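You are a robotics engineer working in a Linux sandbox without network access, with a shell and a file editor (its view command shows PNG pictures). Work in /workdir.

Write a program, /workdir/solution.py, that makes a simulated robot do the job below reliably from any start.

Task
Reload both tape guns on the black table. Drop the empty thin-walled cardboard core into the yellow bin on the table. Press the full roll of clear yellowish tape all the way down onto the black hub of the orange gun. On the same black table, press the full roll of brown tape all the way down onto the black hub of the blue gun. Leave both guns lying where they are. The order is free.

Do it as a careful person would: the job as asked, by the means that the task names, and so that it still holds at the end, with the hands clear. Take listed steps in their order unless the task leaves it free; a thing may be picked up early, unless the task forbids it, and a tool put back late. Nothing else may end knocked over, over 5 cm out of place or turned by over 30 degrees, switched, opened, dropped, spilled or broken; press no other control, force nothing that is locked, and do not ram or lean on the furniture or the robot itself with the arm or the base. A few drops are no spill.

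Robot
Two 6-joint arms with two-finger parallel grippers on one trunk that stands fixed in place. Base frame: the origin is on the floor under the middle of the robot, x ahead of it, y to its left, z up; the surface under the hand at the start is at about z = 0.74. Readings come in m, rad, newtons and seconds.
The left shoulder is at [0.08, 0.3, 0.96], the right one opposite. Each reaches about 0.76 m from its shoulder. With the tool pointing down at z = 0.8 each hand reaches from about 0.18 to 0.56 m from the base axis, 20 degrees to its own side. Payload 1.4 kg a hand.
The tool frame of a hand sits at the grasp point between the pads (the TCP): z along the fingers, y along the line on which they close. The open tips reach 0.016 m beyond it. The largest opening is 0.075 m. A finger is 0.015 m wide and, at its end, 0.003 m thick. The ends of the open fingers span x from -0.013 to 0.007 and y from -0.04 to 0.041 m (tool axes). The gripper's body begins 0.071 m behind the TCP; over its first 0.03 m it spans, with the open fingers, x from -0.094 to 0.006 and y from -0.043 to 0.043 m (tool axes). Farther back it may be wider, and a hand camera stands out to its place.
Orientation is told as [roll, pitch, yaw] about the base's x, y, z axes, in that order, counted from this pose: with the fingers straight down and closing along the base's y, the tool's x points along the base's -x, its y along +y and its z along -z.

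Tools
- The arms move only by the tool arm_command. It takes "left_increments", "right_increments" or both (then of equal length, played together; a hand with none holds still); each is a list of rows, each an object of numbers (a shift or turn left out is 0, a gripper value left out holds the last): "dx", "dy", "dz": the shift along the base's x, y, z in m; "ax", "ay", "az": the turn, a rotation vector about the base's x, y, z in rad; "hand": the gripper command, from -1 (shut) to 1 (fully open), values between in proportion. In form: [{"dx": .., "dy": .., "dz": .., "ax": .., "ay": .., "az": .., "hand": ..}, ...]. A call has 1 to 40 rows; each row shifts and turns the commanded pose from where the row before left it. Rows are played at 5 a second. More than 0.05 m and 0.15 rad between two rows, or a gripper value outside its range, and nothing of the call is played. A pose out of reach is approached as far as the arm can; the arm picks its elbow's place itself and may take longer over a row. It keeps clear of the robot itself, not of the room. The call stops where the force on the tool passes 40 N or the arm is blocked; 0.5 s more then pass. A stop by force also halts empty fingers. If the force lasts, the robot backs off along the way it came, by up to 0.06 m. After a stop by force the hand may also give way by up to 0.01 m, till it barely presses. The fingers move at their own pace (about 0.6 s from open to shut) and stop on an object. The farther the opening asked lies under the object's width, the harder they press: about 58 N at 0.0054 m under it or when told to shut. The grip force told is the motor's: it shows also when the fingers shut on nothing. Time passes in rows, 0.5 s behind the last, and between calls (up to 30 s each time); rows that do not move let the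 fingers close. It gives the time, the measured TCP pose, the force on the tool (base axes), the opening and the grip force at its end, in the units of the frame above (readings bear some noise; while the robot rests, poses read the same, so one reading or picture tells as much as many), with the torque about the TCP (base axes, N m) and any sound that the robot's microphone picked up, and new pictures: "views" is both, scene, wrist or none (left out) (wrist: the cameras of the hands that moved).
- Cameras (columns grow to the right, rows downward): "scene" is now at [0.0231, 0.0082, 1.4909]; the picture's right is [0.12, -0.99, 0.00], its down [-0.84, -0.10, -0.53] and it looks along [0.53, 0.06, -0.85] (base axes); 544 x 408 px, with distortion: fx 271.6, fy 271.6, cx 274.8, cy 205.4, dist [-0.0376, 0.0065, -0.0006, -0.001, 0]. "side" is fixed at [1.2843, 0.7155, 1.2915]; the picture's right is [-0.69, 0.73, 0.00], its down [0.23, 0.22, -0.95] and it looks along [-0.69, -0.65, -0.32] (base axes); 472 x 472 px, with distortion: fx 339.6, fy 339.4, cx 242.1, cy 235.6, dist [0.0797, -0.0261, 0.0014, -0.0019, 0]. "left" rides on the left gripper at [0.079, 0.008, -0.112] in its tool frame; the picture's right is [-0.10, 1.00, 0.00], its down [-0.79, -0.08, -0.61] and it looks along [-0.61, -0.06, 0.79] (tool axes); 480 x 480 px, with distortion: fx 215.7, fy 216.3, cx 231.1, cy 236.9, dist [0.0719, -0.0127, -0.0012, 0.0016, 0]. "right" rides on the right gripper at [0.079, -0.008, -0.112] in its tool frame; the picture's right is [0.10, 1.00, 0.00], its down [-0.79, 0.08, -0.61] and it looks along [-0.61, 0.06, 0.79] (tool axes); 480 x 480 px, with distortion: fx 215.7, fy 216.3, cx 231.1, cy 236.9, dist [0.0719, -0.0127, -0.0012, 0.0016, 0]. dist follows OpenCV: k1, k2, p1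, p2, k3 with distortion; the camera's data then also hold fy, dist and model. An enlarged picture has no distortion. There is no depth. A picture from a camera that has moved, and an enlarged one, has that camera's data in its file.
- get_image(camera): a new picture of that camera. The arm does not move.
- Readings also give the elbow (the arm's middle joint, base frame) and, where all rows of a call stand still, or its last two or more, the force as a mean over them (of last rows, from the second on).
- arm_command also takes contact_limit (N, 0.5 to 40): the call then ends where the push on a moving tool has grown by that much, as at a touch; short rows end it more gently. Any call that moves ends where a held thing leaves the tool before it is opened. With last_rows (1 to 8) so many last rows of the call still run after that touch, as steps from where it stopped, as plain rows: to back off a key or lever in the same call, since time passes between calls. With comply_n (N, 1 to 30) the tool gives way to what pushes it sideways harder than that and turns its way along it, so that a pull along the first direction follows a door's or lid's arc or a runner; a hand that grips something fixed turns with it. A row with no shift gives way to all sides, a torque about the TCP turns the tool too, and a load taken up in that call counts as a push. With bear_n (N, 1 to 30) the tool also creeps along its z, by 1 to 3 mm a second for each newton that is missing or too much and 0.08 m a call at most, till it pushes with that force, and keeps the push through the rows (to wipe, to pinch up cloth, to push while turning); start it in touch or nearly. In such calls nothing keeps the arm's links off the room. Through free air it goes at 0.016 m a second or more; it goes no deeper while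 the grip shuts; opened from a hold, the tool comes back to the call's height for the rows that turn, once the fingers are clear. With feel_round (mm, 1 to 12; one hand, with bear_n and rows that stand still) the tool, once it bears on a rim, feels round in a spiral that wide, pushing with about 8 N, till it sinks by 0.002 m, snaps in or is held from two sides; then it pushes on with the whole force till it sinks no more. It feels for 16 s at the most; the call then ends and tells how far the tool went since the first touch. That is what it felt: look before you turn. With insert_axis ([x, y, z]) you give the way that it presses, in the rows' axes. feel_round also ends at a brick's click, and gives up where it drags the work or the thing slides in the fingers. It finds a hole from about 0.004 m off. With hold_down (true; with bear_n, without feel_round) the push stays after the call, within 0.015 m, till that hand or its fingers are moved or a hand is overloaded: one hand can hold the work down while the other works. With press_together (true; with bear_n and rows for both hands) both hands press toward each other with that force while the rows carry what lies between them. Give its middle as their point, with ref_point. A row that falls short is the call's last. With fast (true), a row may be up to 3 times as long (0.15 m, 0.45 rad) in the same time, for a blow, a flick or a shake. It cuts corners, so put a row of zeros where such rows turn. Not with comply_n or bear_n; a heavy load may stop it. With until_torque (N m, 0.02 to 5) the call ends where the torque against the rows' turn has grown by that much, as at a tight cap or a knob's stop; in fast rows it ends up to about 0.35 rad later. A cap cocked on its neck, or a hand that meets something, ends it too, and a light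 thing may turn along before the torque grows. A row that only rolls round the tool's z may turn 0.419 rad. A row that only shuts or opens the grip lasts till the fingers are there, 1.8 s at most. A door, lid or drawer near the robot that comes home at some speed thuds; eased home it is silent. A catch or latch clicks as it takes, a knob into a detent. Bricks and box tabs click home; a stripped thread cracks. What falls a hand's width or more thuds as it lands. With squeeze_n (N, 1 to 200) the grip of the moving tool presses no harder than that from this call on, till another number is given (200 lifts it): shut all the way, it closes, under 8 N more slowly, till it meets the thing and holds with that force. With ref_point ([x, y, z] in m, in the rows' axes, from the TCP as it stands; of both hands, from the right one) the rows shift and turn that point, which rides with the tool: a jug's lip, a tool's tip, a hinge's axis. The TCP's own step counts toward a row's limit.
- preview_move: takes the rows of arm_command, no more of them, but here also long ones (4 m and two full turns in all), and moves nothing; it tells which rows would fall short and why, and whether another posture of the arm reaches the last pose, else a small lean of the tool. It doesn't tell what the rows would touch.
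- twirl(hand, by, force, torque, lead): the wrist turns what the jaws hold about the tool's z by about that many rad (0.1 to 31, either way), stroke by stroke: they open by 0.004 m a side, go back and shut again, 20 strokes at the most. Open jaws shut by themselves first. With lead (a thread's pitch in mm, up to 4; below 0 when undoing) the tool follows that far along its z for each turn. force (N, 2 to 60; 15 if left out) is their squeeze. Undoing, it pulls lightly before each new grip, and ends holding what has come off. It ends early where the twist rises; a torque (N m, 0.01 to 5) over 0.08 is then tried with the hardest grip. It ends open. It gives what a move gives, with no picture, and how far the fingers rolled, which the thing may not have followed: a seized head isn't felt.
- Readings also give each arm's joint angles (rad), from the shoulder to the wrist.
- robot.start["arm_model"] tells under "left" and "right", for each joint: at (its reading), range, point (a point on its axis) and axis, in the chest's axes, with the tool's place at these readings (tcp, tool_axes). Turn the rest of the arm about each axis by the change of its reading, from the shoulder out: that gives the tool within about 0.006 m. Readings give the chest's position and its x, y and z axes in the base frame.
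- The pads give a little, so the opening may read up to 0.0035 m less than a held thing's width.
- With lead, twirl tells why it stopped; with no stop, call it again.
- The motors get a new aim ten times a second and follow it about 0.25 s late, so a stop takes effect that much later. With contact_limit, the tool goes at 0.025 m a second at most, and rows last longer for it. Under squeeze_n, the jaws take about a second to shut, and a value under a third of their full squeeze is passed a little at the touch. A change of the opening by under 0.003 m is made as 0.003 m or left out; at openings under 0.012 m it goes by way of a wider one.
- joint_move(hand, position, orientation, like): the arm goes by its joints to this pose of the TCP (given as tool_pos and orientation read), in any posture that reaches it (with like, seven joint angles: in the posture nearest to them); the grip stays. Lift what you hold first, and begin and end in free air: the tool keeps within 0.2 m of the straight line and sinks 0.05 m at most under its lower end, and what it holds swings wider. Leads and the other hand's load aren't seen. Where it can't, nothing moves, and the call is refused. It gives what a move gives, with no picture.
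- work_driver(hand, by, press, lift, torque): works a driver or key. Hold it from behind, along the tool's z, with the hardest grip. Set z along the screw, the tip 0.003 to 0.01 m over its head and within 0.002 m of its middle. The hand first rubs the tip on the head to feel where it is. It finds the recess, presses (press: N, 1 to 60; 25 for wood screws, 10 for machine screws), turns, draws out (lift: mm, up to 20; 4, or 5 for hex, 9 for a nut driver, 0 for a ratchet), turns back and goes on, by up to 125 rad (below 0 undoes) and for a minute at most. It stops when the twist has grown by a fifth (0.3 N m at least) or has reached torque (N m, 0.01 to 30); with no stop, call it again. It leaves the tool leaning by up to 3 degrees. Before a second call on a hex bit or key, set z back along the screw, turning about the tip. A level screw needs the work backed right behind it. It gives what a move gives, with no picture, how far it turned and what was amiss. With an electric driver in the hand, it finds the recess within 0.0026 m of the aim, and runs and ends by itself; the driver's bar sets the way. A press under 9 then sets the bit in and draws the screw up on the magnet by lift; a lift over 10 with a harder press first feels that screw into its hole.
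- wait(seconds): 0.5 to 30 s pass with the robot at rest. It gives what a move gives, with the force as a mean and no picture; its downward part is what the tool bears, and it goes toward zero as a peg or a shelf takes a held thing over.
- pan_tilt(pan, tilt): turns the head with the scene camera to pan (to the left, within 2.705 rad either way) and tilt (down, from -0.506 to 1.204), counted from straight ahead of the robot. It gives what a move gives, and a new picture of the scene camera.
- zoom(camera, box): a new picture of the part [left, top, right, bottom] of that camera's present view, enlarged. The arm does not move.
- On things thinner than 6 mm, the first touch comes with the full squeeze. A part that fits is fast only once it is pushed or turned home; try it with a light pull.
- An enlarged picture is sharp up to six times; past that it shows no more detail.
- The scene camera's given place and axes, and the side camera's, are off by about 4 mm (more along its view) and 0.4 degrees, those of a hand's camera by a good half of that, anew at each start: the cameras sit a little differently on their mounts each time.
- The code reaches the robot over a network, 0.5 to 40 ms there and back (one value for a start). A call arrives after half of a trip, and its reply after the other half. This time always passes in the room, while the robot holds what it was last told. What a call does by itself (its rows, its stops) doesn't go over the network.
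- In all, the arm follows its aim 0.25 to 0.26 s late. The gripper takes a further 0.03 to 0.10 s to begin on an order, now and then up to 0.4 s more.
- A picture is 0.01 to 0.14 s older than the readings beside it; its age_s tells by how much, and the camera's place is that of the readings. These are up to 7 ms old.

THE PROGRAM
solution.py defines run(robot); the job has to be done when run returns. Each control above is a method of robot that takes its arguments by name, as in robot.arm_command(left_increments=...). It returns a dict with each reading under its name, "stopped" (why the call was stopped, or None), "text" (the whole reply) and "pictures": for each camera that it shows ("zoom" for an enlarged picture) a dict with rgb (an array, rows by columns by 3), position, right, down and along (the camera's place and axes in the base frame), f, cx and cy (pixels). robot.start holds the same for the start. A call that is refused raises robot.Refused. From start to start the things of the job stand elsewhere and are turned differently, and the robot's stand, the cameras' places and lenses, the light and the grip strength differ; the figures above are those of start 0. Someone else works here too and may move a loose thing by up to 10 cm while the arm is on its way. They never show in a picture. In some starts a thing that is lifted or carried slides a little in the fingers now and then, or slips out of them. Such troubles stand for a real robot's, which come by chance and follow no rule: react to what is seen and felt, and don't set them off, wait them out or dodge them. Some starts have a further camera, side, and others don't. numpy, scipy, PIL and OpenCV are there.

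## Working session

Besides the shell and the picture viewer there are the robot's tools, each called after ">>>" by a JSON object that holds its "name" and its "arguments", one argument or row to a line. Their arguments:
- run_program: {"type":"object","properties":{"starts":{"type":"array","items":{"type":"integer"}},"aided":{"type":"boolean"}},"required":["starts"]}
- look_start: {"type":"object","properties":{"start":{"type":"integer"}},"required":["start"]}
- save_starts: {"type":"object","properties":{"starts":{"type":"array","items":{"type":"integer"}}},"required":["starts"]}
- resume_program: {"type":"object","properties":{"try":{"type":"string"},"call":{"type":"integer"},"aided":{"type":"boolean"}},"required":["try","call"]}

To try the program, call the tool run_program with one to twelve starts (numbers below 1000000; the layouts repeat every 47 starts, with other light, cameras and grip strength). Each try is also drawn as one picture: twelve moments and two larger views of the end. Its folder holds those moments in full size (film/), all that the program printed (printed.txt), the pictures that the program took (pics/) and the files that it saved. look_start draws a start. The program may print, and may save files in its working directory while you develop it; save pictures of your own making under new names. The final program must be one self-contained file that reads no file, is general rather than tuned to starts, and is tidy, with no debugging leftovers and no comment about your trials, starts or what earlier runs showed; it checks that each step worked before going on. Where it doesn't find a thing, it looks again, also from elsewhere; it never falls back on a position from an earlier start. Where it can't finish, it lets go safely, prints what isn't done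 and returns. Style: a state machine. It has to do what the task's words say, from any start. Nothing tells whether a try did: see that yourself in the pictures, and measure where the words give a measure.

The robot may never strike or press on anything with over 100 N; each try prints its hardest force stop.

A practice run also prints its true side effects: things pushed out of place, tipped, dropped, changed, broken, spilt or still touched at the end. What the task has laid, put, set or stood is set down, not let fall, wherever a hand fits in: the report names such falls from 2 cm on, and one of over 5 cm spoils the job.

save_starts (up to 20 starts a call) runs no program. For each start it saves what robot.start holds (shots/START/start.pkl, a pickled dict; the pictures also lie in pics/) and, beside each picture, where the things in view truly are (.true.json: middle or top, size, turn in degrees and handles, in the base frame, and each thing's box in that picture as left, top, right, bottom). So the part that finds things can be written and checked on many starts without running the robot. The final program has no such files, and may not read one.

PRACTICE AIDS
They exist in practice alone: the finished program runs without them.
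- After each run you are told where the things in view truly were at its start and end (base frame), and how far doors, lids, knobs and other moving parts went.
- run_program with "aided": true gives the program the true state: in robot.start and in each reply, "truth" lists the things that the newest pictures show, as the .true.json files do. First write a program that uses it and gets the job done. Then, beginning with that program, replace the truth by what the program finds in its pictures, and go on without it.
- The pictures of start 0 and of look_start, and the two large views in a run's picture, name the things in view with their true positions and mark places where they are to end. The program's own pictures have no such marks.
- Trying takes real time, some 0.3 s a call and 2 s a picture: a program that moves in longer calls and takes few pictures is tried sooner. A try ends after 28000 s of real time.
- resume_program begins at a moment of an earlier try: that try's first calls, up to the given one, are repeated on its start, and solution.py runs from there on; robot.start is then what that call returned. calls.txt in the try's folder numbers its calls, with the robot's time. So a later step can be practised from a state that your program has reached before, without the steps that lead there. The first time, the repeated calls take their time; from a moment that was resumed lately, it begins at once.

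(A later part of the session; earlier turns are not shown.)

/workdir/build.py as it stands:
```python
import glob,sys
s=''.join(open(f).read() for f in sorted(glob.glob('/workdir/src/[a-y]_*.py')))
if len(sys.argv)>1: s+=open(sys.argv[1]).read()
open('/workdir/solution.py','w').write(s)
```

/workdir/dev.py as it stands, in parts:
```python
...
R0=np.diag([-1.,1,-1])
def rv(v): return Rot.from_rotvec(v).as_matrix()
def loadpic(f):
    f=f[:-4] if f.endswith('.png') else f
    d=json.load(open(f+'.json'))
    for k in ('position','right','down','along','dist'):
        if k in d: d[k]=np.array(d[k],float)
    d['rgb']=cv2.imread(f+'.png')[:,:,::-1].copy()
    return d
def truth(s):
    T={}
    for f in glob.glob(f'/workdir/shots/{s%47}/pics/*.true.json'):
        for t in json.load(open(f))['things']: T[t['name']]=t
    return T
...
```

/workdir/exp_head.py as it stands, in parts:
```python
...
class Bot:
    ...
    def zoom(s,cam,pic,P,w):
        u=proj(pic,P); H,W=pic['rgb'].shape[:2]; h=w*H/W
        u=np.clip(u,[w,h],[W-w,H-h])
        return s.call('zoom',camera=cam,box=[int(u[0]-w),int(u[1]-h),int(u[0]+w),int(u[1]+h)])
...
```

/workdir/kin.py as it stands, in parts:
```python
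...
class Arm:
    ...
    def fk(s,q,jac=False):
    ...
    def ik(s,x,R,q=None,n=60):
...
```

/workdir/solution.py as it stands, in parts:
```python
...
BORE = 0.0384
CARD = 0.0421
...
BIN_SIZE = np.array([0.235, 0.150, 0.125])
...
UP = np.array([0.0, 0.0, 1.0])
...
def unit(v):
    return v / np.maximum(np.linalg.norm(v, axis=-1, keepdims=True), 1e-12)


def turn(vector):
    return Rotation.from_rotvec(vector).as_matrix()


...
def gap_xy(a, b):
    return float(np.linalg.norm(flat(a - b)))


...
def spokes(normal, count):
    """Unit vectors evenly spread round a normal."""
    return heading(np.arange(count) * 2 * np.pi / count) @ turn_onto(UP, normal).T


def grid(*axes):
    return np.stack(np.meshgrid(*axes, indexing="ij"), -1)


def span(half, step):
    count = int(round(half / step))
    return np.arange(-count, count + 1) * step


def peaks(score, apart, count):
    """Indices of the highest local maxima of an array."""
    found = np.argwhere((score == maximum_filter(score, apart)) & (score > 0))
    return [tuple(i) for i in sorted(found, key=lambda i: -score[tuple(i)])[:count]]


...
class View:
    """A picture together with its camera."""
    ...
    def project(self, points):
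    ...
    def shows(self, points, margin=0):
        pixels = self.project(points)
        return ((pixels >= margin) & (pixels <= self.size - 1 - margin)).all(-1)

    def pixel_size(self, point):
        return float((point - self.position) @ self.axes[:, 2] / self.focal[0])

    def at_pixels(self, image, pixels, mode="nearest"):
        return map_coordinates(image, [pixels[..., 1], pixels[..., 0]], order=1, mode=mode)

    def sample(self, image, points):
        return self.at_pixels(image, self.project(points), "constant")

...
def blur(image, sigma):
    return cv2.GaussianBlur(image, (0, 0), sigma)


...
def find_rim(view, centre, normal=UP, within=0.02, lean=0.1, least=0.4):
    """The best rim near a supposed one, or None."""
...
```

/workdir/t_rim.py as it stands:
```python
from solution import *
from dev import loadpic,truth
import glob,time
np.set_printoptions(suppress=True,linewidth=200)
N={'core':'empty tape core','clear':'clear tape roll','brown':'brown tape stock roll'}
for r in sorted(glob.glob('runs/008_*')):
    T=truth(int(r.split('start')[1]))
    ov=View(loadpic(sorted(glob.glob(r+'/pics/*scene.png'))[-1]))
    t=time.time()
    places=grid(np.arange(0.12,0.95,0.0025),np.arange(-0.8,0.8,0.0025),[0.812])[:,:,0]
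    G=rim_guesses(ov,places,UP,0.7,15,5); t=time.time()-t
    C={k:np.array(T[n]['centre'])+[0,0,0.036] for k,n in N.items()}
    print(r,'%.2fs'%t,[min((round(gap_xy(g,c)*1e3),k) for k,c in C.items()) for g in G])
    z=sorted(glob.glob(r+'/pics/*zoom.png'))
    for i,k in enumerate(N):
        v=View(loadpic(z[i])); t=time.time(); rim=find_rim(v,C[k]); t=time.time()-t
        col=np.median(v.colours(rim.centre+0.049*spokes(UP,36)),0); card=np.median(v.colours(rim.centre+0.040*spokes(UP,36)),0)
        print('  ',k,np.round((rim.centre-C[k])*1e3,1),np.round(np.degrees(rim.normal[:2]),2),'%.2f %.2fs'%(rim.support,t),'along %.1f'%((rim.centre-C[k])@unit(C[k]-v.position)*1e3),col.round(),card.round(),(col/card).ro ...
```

View /workdir/v/b.png

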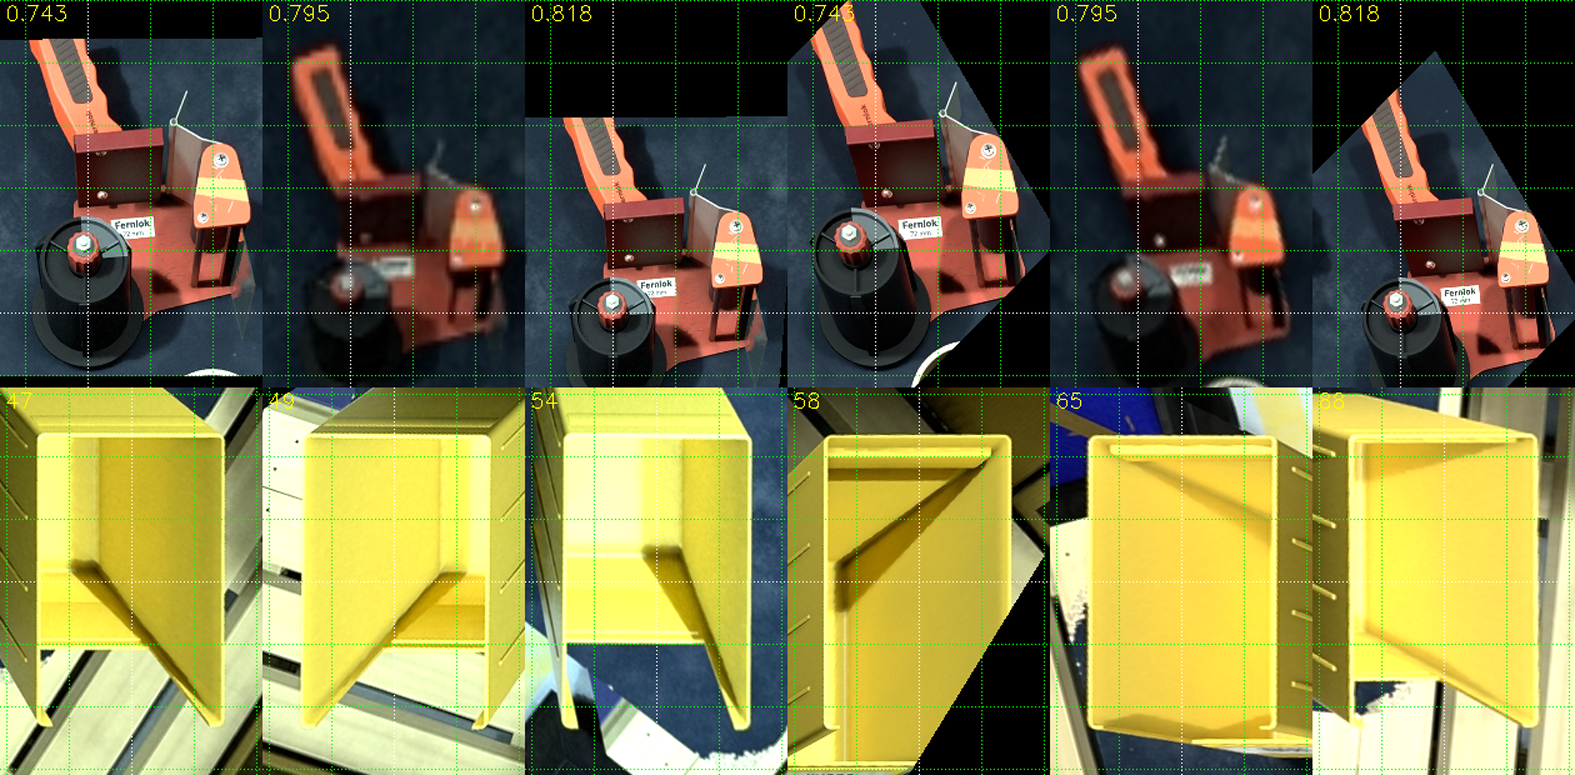

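View /workdir/v/a.png

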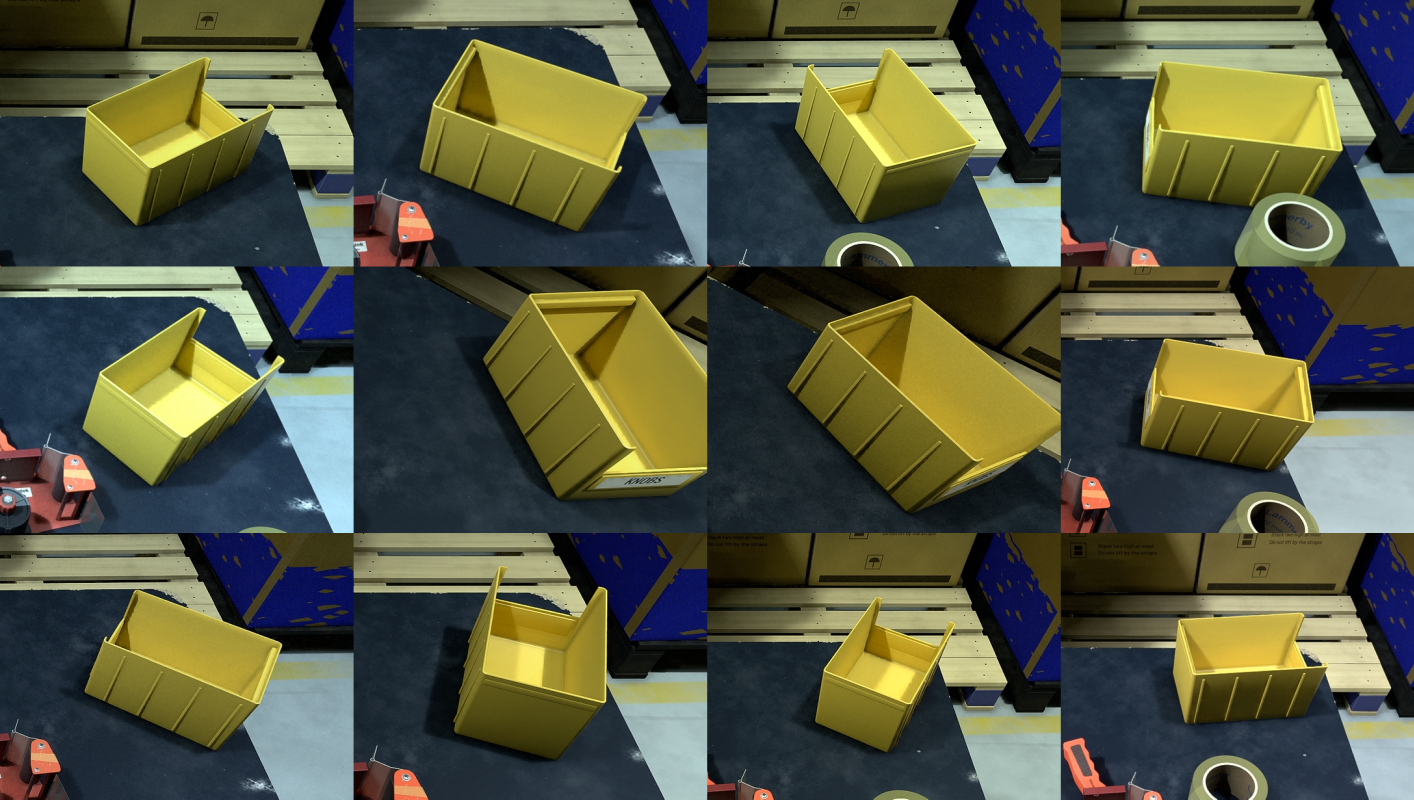

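```bash
cd /workdir; cat > src/c_things.py <<'E'

def tube_kind(view, rim):
    """Tell the tubes apart by what lies just outside the cardboard."""
    out = spokes(rim.normal, 48)
    card = np.median(view.colours(rim.centre + (BORE + CARD) / 2 * out), axis=0)
    wound = view.colours(rim.centre + 0.049 * out) / np.maximum(card, 1)
    red, green, _ = np.median(wound, axis=0)
    if np.quantile(wound[:, 0], 0.35) < 0.36:
        return "core"
    return "brown" if red > 1.08 * green else "clear"


def paint(rgb, colour):
    """How much each pixel is of a gun's or the bin's colour, from 0 to 1."""
    red, green, blue = np.moveaxis(rgb, -1, 0)
    if colour == "orange":
        share = (red - 1.2 * green) / (red + 25) / 0.3
    elif colour == "blue":
        share = ((blue - red) / (blue + 40) - 0.25) / 0.25 * (green > 0.3 * blue)
    else:
        share = ((np.minimum(red, green) - blue) / (np.maximum(red, green) + 25) - 0.3) / 0.3
    return np.clip(share, 0, 1).astype(np.float32)


def gun_guesses(view, places, colour):
    step = abs(places[1, 0, 0] - places[0, 0, 0])
    colours = view.colours(places)
    bright = np.clip(colours.max(-1) / 150, 0, 1)
    score = blur(paint(colours, colour) * bright, 0.04 / step)
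    return [places[i] for i in peaks(score - 0.01, int(0.12 / step), 3)]


def knob_pattern(lean, step):
    """A hub's top as seen on the plane of its knob; lean is the shift per unit of depth."""
    xy = grid(span(0.045, step), span(0.045, step))

    def disc(radius, depth):
        return np.linalg.norm(xy - lean * depth, axis=-1) < radius

    nut, washer = disc(0.0055, -0.002), disc(0.0078, 0.0)
    knob = np.any([disc(0.0113, depth) for depth in np.linspace(0, 0.011, 6)], axis=0)
    mask = (disc(0.026, 0.017) | disc(0.0135, 0.0)).astype(np.float32)
    colour = (knob & ~washer & ~nut).astype(np.float32)
    white = np.maximum(nut, 0.4 * washer).astype(np.float32)
    return blur(colour, 0.0007 / step), blur(white, 0.0007 / step), mask


def find_knob(view, around, within, colour):
    """The middle of a hub's knob on the level of `around`, and how well it matches."""
    step = 0.0005 if within < 0.05 else 0.001
    sight = view.position - around
    pattern, white, mask = knob_pattern(sight[:2] / sight[2], step)
    offsets = span(within + 0.045, step)
    places = around + grid(offsets, offsets, [0.0])[:, :, 0]
    colours = view.colours(places)

    def match(image, template):
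        image = image + 0.02 * (np.indices(image.shape).sum(0) % 2).astype(np.float32)
        return np.nan_to_num(cv2.matchTemplate(image, template, cv2.TM_CCOEFF_NORMED, mask=mask))

    score = (match(paint(colours, colour), pattern) + match(colours.min(-1) / 255, white)) / 2
    row, column = np.unravel_index(score.argmax(), score.shape)
    return places[row + len(mask) // 2, column + len(mask) // 2], float(score.max())


def gun_heading(view, hub, colour):
    """Which way a gun lies: the turn that best lays its painted parts on its colour."""
    handle = [(x, 0.27 * x - 0.027 + side, 0.055) for x in np.linspace(0.11, 0.2, 7) for side in (-0.013, 0.013)]
    head = [(x, y, 0.082) for x in (0.025, 0.035, 0.06, 0.07) for y in (-0.092, -0.108)]
    plate = [(x, y, 0.003) for x in (0.03, 0.05) for y in (-0.05, -0.07)]
    parts = np.array(handle + head + plate)
    painted = blur(paint(view.rgb, colour), 0.004 / view.pixel_size(hub))
    angles = np.radians(np.arange(0.0, 360.0, 2.0))
    return max(angles, key=lambda a: view.sample(painted, hub + parts @ turn(a * UP).T).mean())


def bin_outline():
    """Corners of the bin in its own frame: x runs from its low end to its high end."""
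    length, width, height = BIN_SIZE / [2, 2, 1]
    side = [(-length, 1.0, height), (length, 1.0, height), (length, 0.94, 0.0),
            (-length + 0.028, 0.94, 0.0), (-length + 0.012, 0.97, 0.068)]
    corners = np.array([(x, sign * y * width, z) for sign in (1, -1) for x, y, z in side])
    edges = [(i + k, (i + 1) % 5 + k) for k in (0, 5) for i in range(5)] + [(i, i + 5) for i in (1, 2, 3, 4)]
    return corners, np.array(edges)


class BinFinder:
    """Scores poses (x, y, turn) of the bin against a picture."""

    def __init__(self, view, level):
        self.view, self.level = view, level
        self.yellow = paint(view.rgb, "yellow") * np.clip(view.rgb[..., 0] / 70, 0, 1)
        self.corners, self.edges = bin_outline()

    def placed(self, pose):
        return np.array([pose[0], pose[1], self.level]) + self.corners @ turn(pose[2] * UP).T

    def outline(self, pose):
        pixels = self.view.project(self.placed(pose)).astype(np.float32)
        return cv2.convexHull(pixels)[:, 0]

    def patch_score(self, pose):
        """Yellow within the outline, less what yellow lies just outside it."""
        hull = self.outline(pose)
        share = np.linspace(0.1, 0.9, 5)[:, None, None]
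        border = (hull * share + np.roll(hull, -1, 0) * (1 - share)).reshape(-1, 2)
        weight = np.tile(np.linalg.norm(hull - np.roll(hull, -1, 0), axis=1), 5) + 1e-6
        middle = np.average(border, axis=0, weights=weight)
        levels = [np.average(self.view.at_pixels(self.yellow, middle + (border - middle) * k, "constant"), weights=weight)
                  for k in (0.4, 0.75, 0.93, 1.08, 1.2)]
        return float(np.mean(levels[:3]) - np.mean(levels[3:]))

    def edge_score(self, pose, image, reach):
        """The share of the bin's visible edges that the picture shows."""
        ends = self.view.project(self.placed(pose))[self.edges]
        sight = (self.view.position - [pose[0], pose[1], self.level]) @ turn(pose[2] * UP)
        left, right = sight[1] > 0.075, sight[1] < -0.075
        high, low = sight[0] > 0.117, sight[0] < -0.117
        visible = np.array([1, left or high, left, left or low, 1, 1, right or high, right, right or low, 1,
                            1, high, low, not high or left or right], float)
        along = ends[:, 1] - ends[:, 0]
        across = unit(along[:, ::-1] * [1, -1]) * reach
        points = ends[:, None, 0] + along[:, None] * np.linspace(0.06, 0.94, 14)[:, None]
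        step = sum(abs(self.view.at_pixels(c, points + across[:, None]) - self.view.at_pixels(c, points - across[:, None]))
                   for c in image)
        return float(np.average(np.tanh(step / 0.25).mean(1), weights=visible * np.linalg.norm(along, axis=1) + 1e-6))

    def guesses(self, places):
        step = abs(places[1, 0, 0] - places[0, 0, 0])
        yellow = self.view.sample(self.yellow, places)
        score = blur(yellow, 0.05 / step) - 0.8 * blur(yellow, 0.13 / step)
        return [places[i] for i in peaks(score, int(0.12 / step), 4)]

    def fit(self, around):
        """The best pose near a place, and its score."""
        def polish(score, pose, size):
            simplex = np.vstack([pose, pose + np.diag([size, size, 8 * size])])
            options = dict(initial_simplex=simplex, xatol=size / 15, fatol=1e-3, maxfev=90)
            result = minimize(lambda p: -score(p), pose, method="Nelder-Mead", options=options)
            return result.x, -result.fun

        pixel = self.view.pixel_size(around)
        logs = [np.log(self.view.rgb[..., i] + 25) for i in (0, 2)]
        coarse, fine = (max(size / pixel, 0.7) for size in (0.003, 0.001))
        images = {sigma: [blur(c, sigma) for c in logs] for sigma in (coarse, fine)}
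        rough = [polish(self.patch_score, np.array([around[0], around[1], a]), 0.03) for a in np.arange(8) * np.pi / 4]
        best = None
        for pose, _ in sorted(rough, key=lambda item: -item[1])[:4]:
            for sigma, size in ((coarse, 0.008), (fine, 0.003)):
                pose, score = polish(lambda p: self.edge_score(p, images[sigma], 1.5 * sigma) + self.patch_score(p), pose, size)
            if best is None or score > best[1]:
                best = pose, score
        return best

E
python3 build.py; cat > t_things.py <<'E'
from solution import *
from dev import loadpic,truth
import glob,time,pickle,sys
np.set_printoptions(suppress=True,linewidth=200)
E=pickle.load(open('camerr.pkl','rb'))
N={'core':'empty tape core','clear':'clear tape roll','brown':'brown tape stock roll'}
for r in sorted(glob.glob('runs/008_*')):
    T=truth(int(r.split('start')[1])); x=E[r]
    ov=View(loadpic(sorted(glob.glob(r+'/pics/*scene.png'))[-1])); c=ov.position
    W=lambda P:(np.array(P)-c)@turn(x[3:6]).T+c+x[:3]
    V=[View(loadpic(f)) for f in sorted(glob.glob(r+'/pics/*zoom.png'))]
    kinds=[tube_kind(V[i],find_rim(V[i],np.array(T[n]['centre'])+[0,0,0.036])) for i,n in enumerate(N.values())]
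    print(r[-7:],kinds==list(N),end=' ')
    places=grid(np.arange(0.12,1.05,0.005),np.arange(-0.9,0.8,0.005),[0.79])[:,:,0]
    for i,n in ((3,'orange'),(4,'blue')):
        k=np.array(T.get(n+' tape gun hub',{'top':[0.56,0.17,0] if '48' in r else [0.51,0.27,0]})['top']); k[2]=0.829; k=W(k)
        G=gun_guesses(ov,places,n)
        t=time.time(); p,s=find_knob(V[i],k+[0.03,0.02,0],0.12,n); p2,s2=find_knob(V[i],p,0.01,n); t=time.time()-t
        _,s3=find_knob(V[i],k+[0.09,-0.07,0],0.055,n)
        print(n,[int(gap_xy(g,k)*1e3) for g in G],((p2-k)[:2]*1e3).round(1),'%.2f %.2f other %.2f'%(s,s2,s3),'%.0f'%np.degrees(gun_heading(ov,p2-[0,0,0.089],n)),end=' | ')
    b=T['parts bin']; bc=W(b['centre'])
    t=time.time(); F=BinFinder(ov,bc[2]-0.062); G=F.guesses(places+[0,0,0.02]); fits=[F.fit(g) for g in G[:2]]; t=time.time()-t
    pose,sc=BinFinder(V[5],bc[2]-0.062).fit(G[0])
    print('bin',[int(gap_xy(g,bc)*1e3) for g in G],[round(f[1],2) for f in fits],((fits[0][0][:2]-bc[:2])*1e3).round(),((pose[:2]-bc[:2])*1e3).round(1),'%.0f %.2f %.1fs'%((np.degrees(pose[2])-b['yaw']-90+180)%360-180,sc,t))
E
python3 t_things.py
```

```text
start47 True orange [87, 129] [0.5 0. ] 0.82 0.82 other 0.36 0 | blue [130, 88] [1.  0.5] 0.75 0.76 other 0.46 358 | bin [37, 550, 633, 751] [np.float64(1.52), np.float64(0.48)] [ 6. -5.] [ 1.  -2.5] -0 1.57 0.8s
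start48 True orange [142, 88, 373] [0.5 0. ] 0.81 0.81 other 0.35 0 | blue [140, 90, 351] [1.5 0.5] 0.75 0.77 other 0.49 0 | bin [43, 645, 1160, 569] [np.float64(1.63), np.float64(0.47)] [5. 6.] [2.2 5. ] -180 1.60 1.0s
start49 True orange [94, 136] [0. 0.] 0.82 0.82 other 0.38 0 | blue [140, 89, 227] [1.  0.5] 0.78 0.79 other 0.47 0 | bin [28, 581, 587, 1171] [np.float64(1.52), np.float64(0.48)] [2. 4.] [3.4 2.3] 0 1.46 0.8s
start51 True orange [136, 87] [0.5 0. ] 0.79 0.79 other 0.33 0 | blue [138, 86, 658] [1.5 0.5] 0.77 0.78 other 0.49 0 | bin [20, 566, 1196, 1202] [np.float64(1.6), np.float64(0.49)] [ 2. -2.] [-0.7 -3.4] -179 1.59 1.0s
start54 True orange [142, 86] [0. 0.] 0.79 0.79 other 0.35 0 | blue [145, 91, 412] [1.  0.5] 0.78 0.78 other 0.44 0 | bin [52, 629, 1235, 461] [np.float64(1.46), np.float64(0.53)] [ 6. -2.] [-0.2  0.2] -0 1.40 1.3s
start58 True orange [84, 138, 555] [0.5 0. ] 0.80 0.81 other 0.35 314 | blue [134, 88] [2. 0.] 0.73 0.74 other 0.42 314 | bin [54, 496, 1353, 1475] [np.float64(1.45), np.float64(0.55)] [-6.  1.] [-10.    0.8] 0 1.34 0.8s
start61 True orange [89, 145, 513] [0. 0.] 0.79 0.79 other 0.34 314 | blue [136, 90] [2. 0.] 0.69 0.70 other 0.41 314 | bin [24, 1336, 1481, 439] [np.float64(1.61), np.float64(0.37)] [-3. -3.] [-8.3 -1. ] 0 1.56 0.9s
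start65 True orange [140, 88, 354] [0.5 0. ] 0.81 0.82 other 0.39 0 | blue [132, 85, 987] [1.  0.5] 0.75 0.76 other 0.49 0 | bin [9, 513, 1285, 1281] [np.float64(1.54), np.float64(0.46)] [3. 6.] [0.4 7.8] -1 1.50 0.8s
start73 True orange [138, 94, 414] [ 0.  -0.5] 0.82 0.82 other 0.34 0 | blue [132, 91, 496] [0.5 0. ] 0.77 0.78 other 0.46 0 | bin [25, 552, 1294, 454] [np.float64(1.58), np.float64(0.47)] [ 4. 10.] [1.4 6.7] -0 1.53 0.8s
start74 True orange [136, 92, 499] [ 0.5 -0.5] 0.82 0.83 other 0.42 0 | blue [138, 92, 959] [1. 0.] 0.77 0.77 other 0.45 0 | bin [33, 510, 1305, 1268] [np.float64(1.53), np.float64(0.51)] [5. 1.] [ 3.8 -0.3] -0 1.54 0.8s
start84 True orange [86, 140, 559] [ 0.5 -0. ] 0.82 0.82 other 0.38 0 | blue [133, 90, 1057] [1.5 1. ] 0.73 0.74 other 0.46 0 | bin [30, 73, 542, 653] [np.float64(1.61), np.float64(1.61)] [ 3. -1.] [2.5 0.7] 2 1.54 0.9s
start88 True orange [93, 145, 1097] [-0.  0.] 0.83 0.83 other 0.35 0 | blue [136, 89, 623] [1.  0.5] 0.76 0.77 other 0.46 358 | bin [57, 579, 727, 756] [np.float64(1.3), np.float64(0.44)] [ 2. -3.] [ 0.8 -2.1] 0 1.37 0.9s
```

```bash
cd /workdir
cat > t_plate.py <<'E'
from solution import *
from dev import loadpic
import glob,pickle
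from kin import Arm,R0,rv,Rot
np.set_printoptions(suppress=True,linewidth=200)
a=View(loadpic('runs/005_start0/pics/023_zoom')); b=View(loadpic('shots/2/pics/000_scene'))
o=View(loadpic('shots/0/pics/000_scene'))
f=least_squares(lambda p:np.r_[a.project(p)-[112,282],o.project(p)-[482,338]],[0.2,-0.4,0.85]); print(f.x,f.fun)
g=least_squares(lambda z:a.project(np.r_[f.x[:2],z])-[112,338],[0.8]); print(g.x)
ov=View(loadpic(sorted(glob.glob('runs/008_start51/pics/*scene.png'))[-1]))
for u in ([70,328],[472,326],[270,327]):
    print(least_squares(lambda p:ov.project(np.r_[p,f.x[2]])-u,[0.2,0]).x)
# stiffness
X=[];Y=[]
for run in ('005_start0','006_start0'):
    log=pickle.load(open('runs/'+run+'/log.pkl','rb')); h='right'
    A=Arm(log[0][2]['arm_model'][h],log[0][2]['chest position'])
    p=np.array(log[0][2][h+'_tool_pos']);R=Rot.from_euler('xyz',log[0][2][h+'_orientation']).as_matrix()@R0
    for i,(n,k,r) in enumerate(log[1:],1):
        if h+'_increments' not in k: continue
        for row in k[h+'_increments']:
            p=p+[row.get(a,0) for a in ('dx','dy','dz')]; R=rv([row.get(a,0) for a in ('ax','ay','az')])@R
        q=np.array(r[h+'_joint angles'])[[0,1,3,4,5,6]]; qc,ok=A.ik(p,R,q)
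        J=A.fk(q,True)[2]; tau=J.T@np.r_[r[h+'_wrist_force'],r[h+'_wrist_torque']]
        X.append(q-qc);Y.append(tau)
        if run[:3]=='006': print(i,((q-qc)*1e3).round(),tau.round(2))
X=np.array(X);Y=np.array(Y)
for j in range(6): print(j,np.polyfit(Y[:,j],X[:,j],1),np.corrcoef(X[:,j],Y[:,j])[0,1])
E
python3 t_plate.py
```

```text
[ 0.14468928 -0.44618169  0.85098045] [ 2.45207274  1.74591038  4.67876396 -3.91930321]
[0.79158108]
[0.16327216 0.44014633]
[ 0.16479988 -0.42772689]
[0.16836843 0.00968571]
2 [ -3.   9. -11.   8.   5.  -0.] [-0.   -0.14 -1.39 -1.03  0.02  0.03]
3 [-3. -8. -9. 10.  4. -2.] [-0.22 -0.69 -0.87 -0.29  0.12 -0.02]
4 [ -3. -15.  -4.  15.   4.  -3.] [-0.15 -0.54 -0.47 -0.08  0.1  -0.03]
6 [ -1. -15.  -2.   8.   5.  -0.] [ 0.01  0.06 -0.08  0.08  0.07 -0.02]
8 [-1. 18. 20. 11. 11. -7.] [ 0.08  2.1   2.46  0.48  0.07 -0.07]
10 [ -8. -14.  46.   0.  20.  -5.] [-0.01  2.59  3.16  1.88  0.2   0.  ]
12 [-7. -7. 18. 23. 20. -5.] [-0.42  0.81  0.38 -0.04  0.3  -0.05]
14 [ -5.   9.  23.  14.  12. -13.] [-0.21  3.43  4.74  3.07  0.22 -0.03]
16 [ -3.  13.  -0.  27.  13. -11.] [-0.32  0.96  0.65  0.19  0.22 -0.09]
18 [ -3.   2. -10.  47.  17. -11.] [-0.04 -0.99 -0.54  0.06  0.   -0.07]
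20 [ -3. -16. -18.  63.  17. -11.] [ 0.29 -2.8  -2.56 -0.99 -0.15 -0.06]
22 [ -3.  -6.   3.  35.  15. -11.] [-0.01  0.44  1.36  1.16  0.08 -0.04]
24 [ -3.  -9.  -8.  51.  15. -11.] [-0.37 -1.08 -0.25  0.33  0.17 -0.09]
26 [ -3.  -4.  -6.  45.  12. -11.] [-0.37 -0.57 -0.11  0.18  0.14 -0.08]
28 [ -3. -12. -18.  60.   6. -11.] [-0.46 -1.   -0.15  0.36  0.13 -0.09]
30 [ -3. -27. -27.  76.   3. -11.] [-0.53 -3.17 -1.9  -0.28  0.13 -0.11]
0 [ 0.00480302 -0.00231456] 0.3158681301635489
1 [ 0.00248755 -0.00330196] 0.2510855715204498
2 [0.00714153 0.00064709] 0.7502204141862441
3 [-0.0025985   0.01272048] -0.10289646390688949
4 [0.0152541  0.00377353] 0.2822288535393962
5 [ 0.028394   -0.00473239] 0.34952824750381506
```

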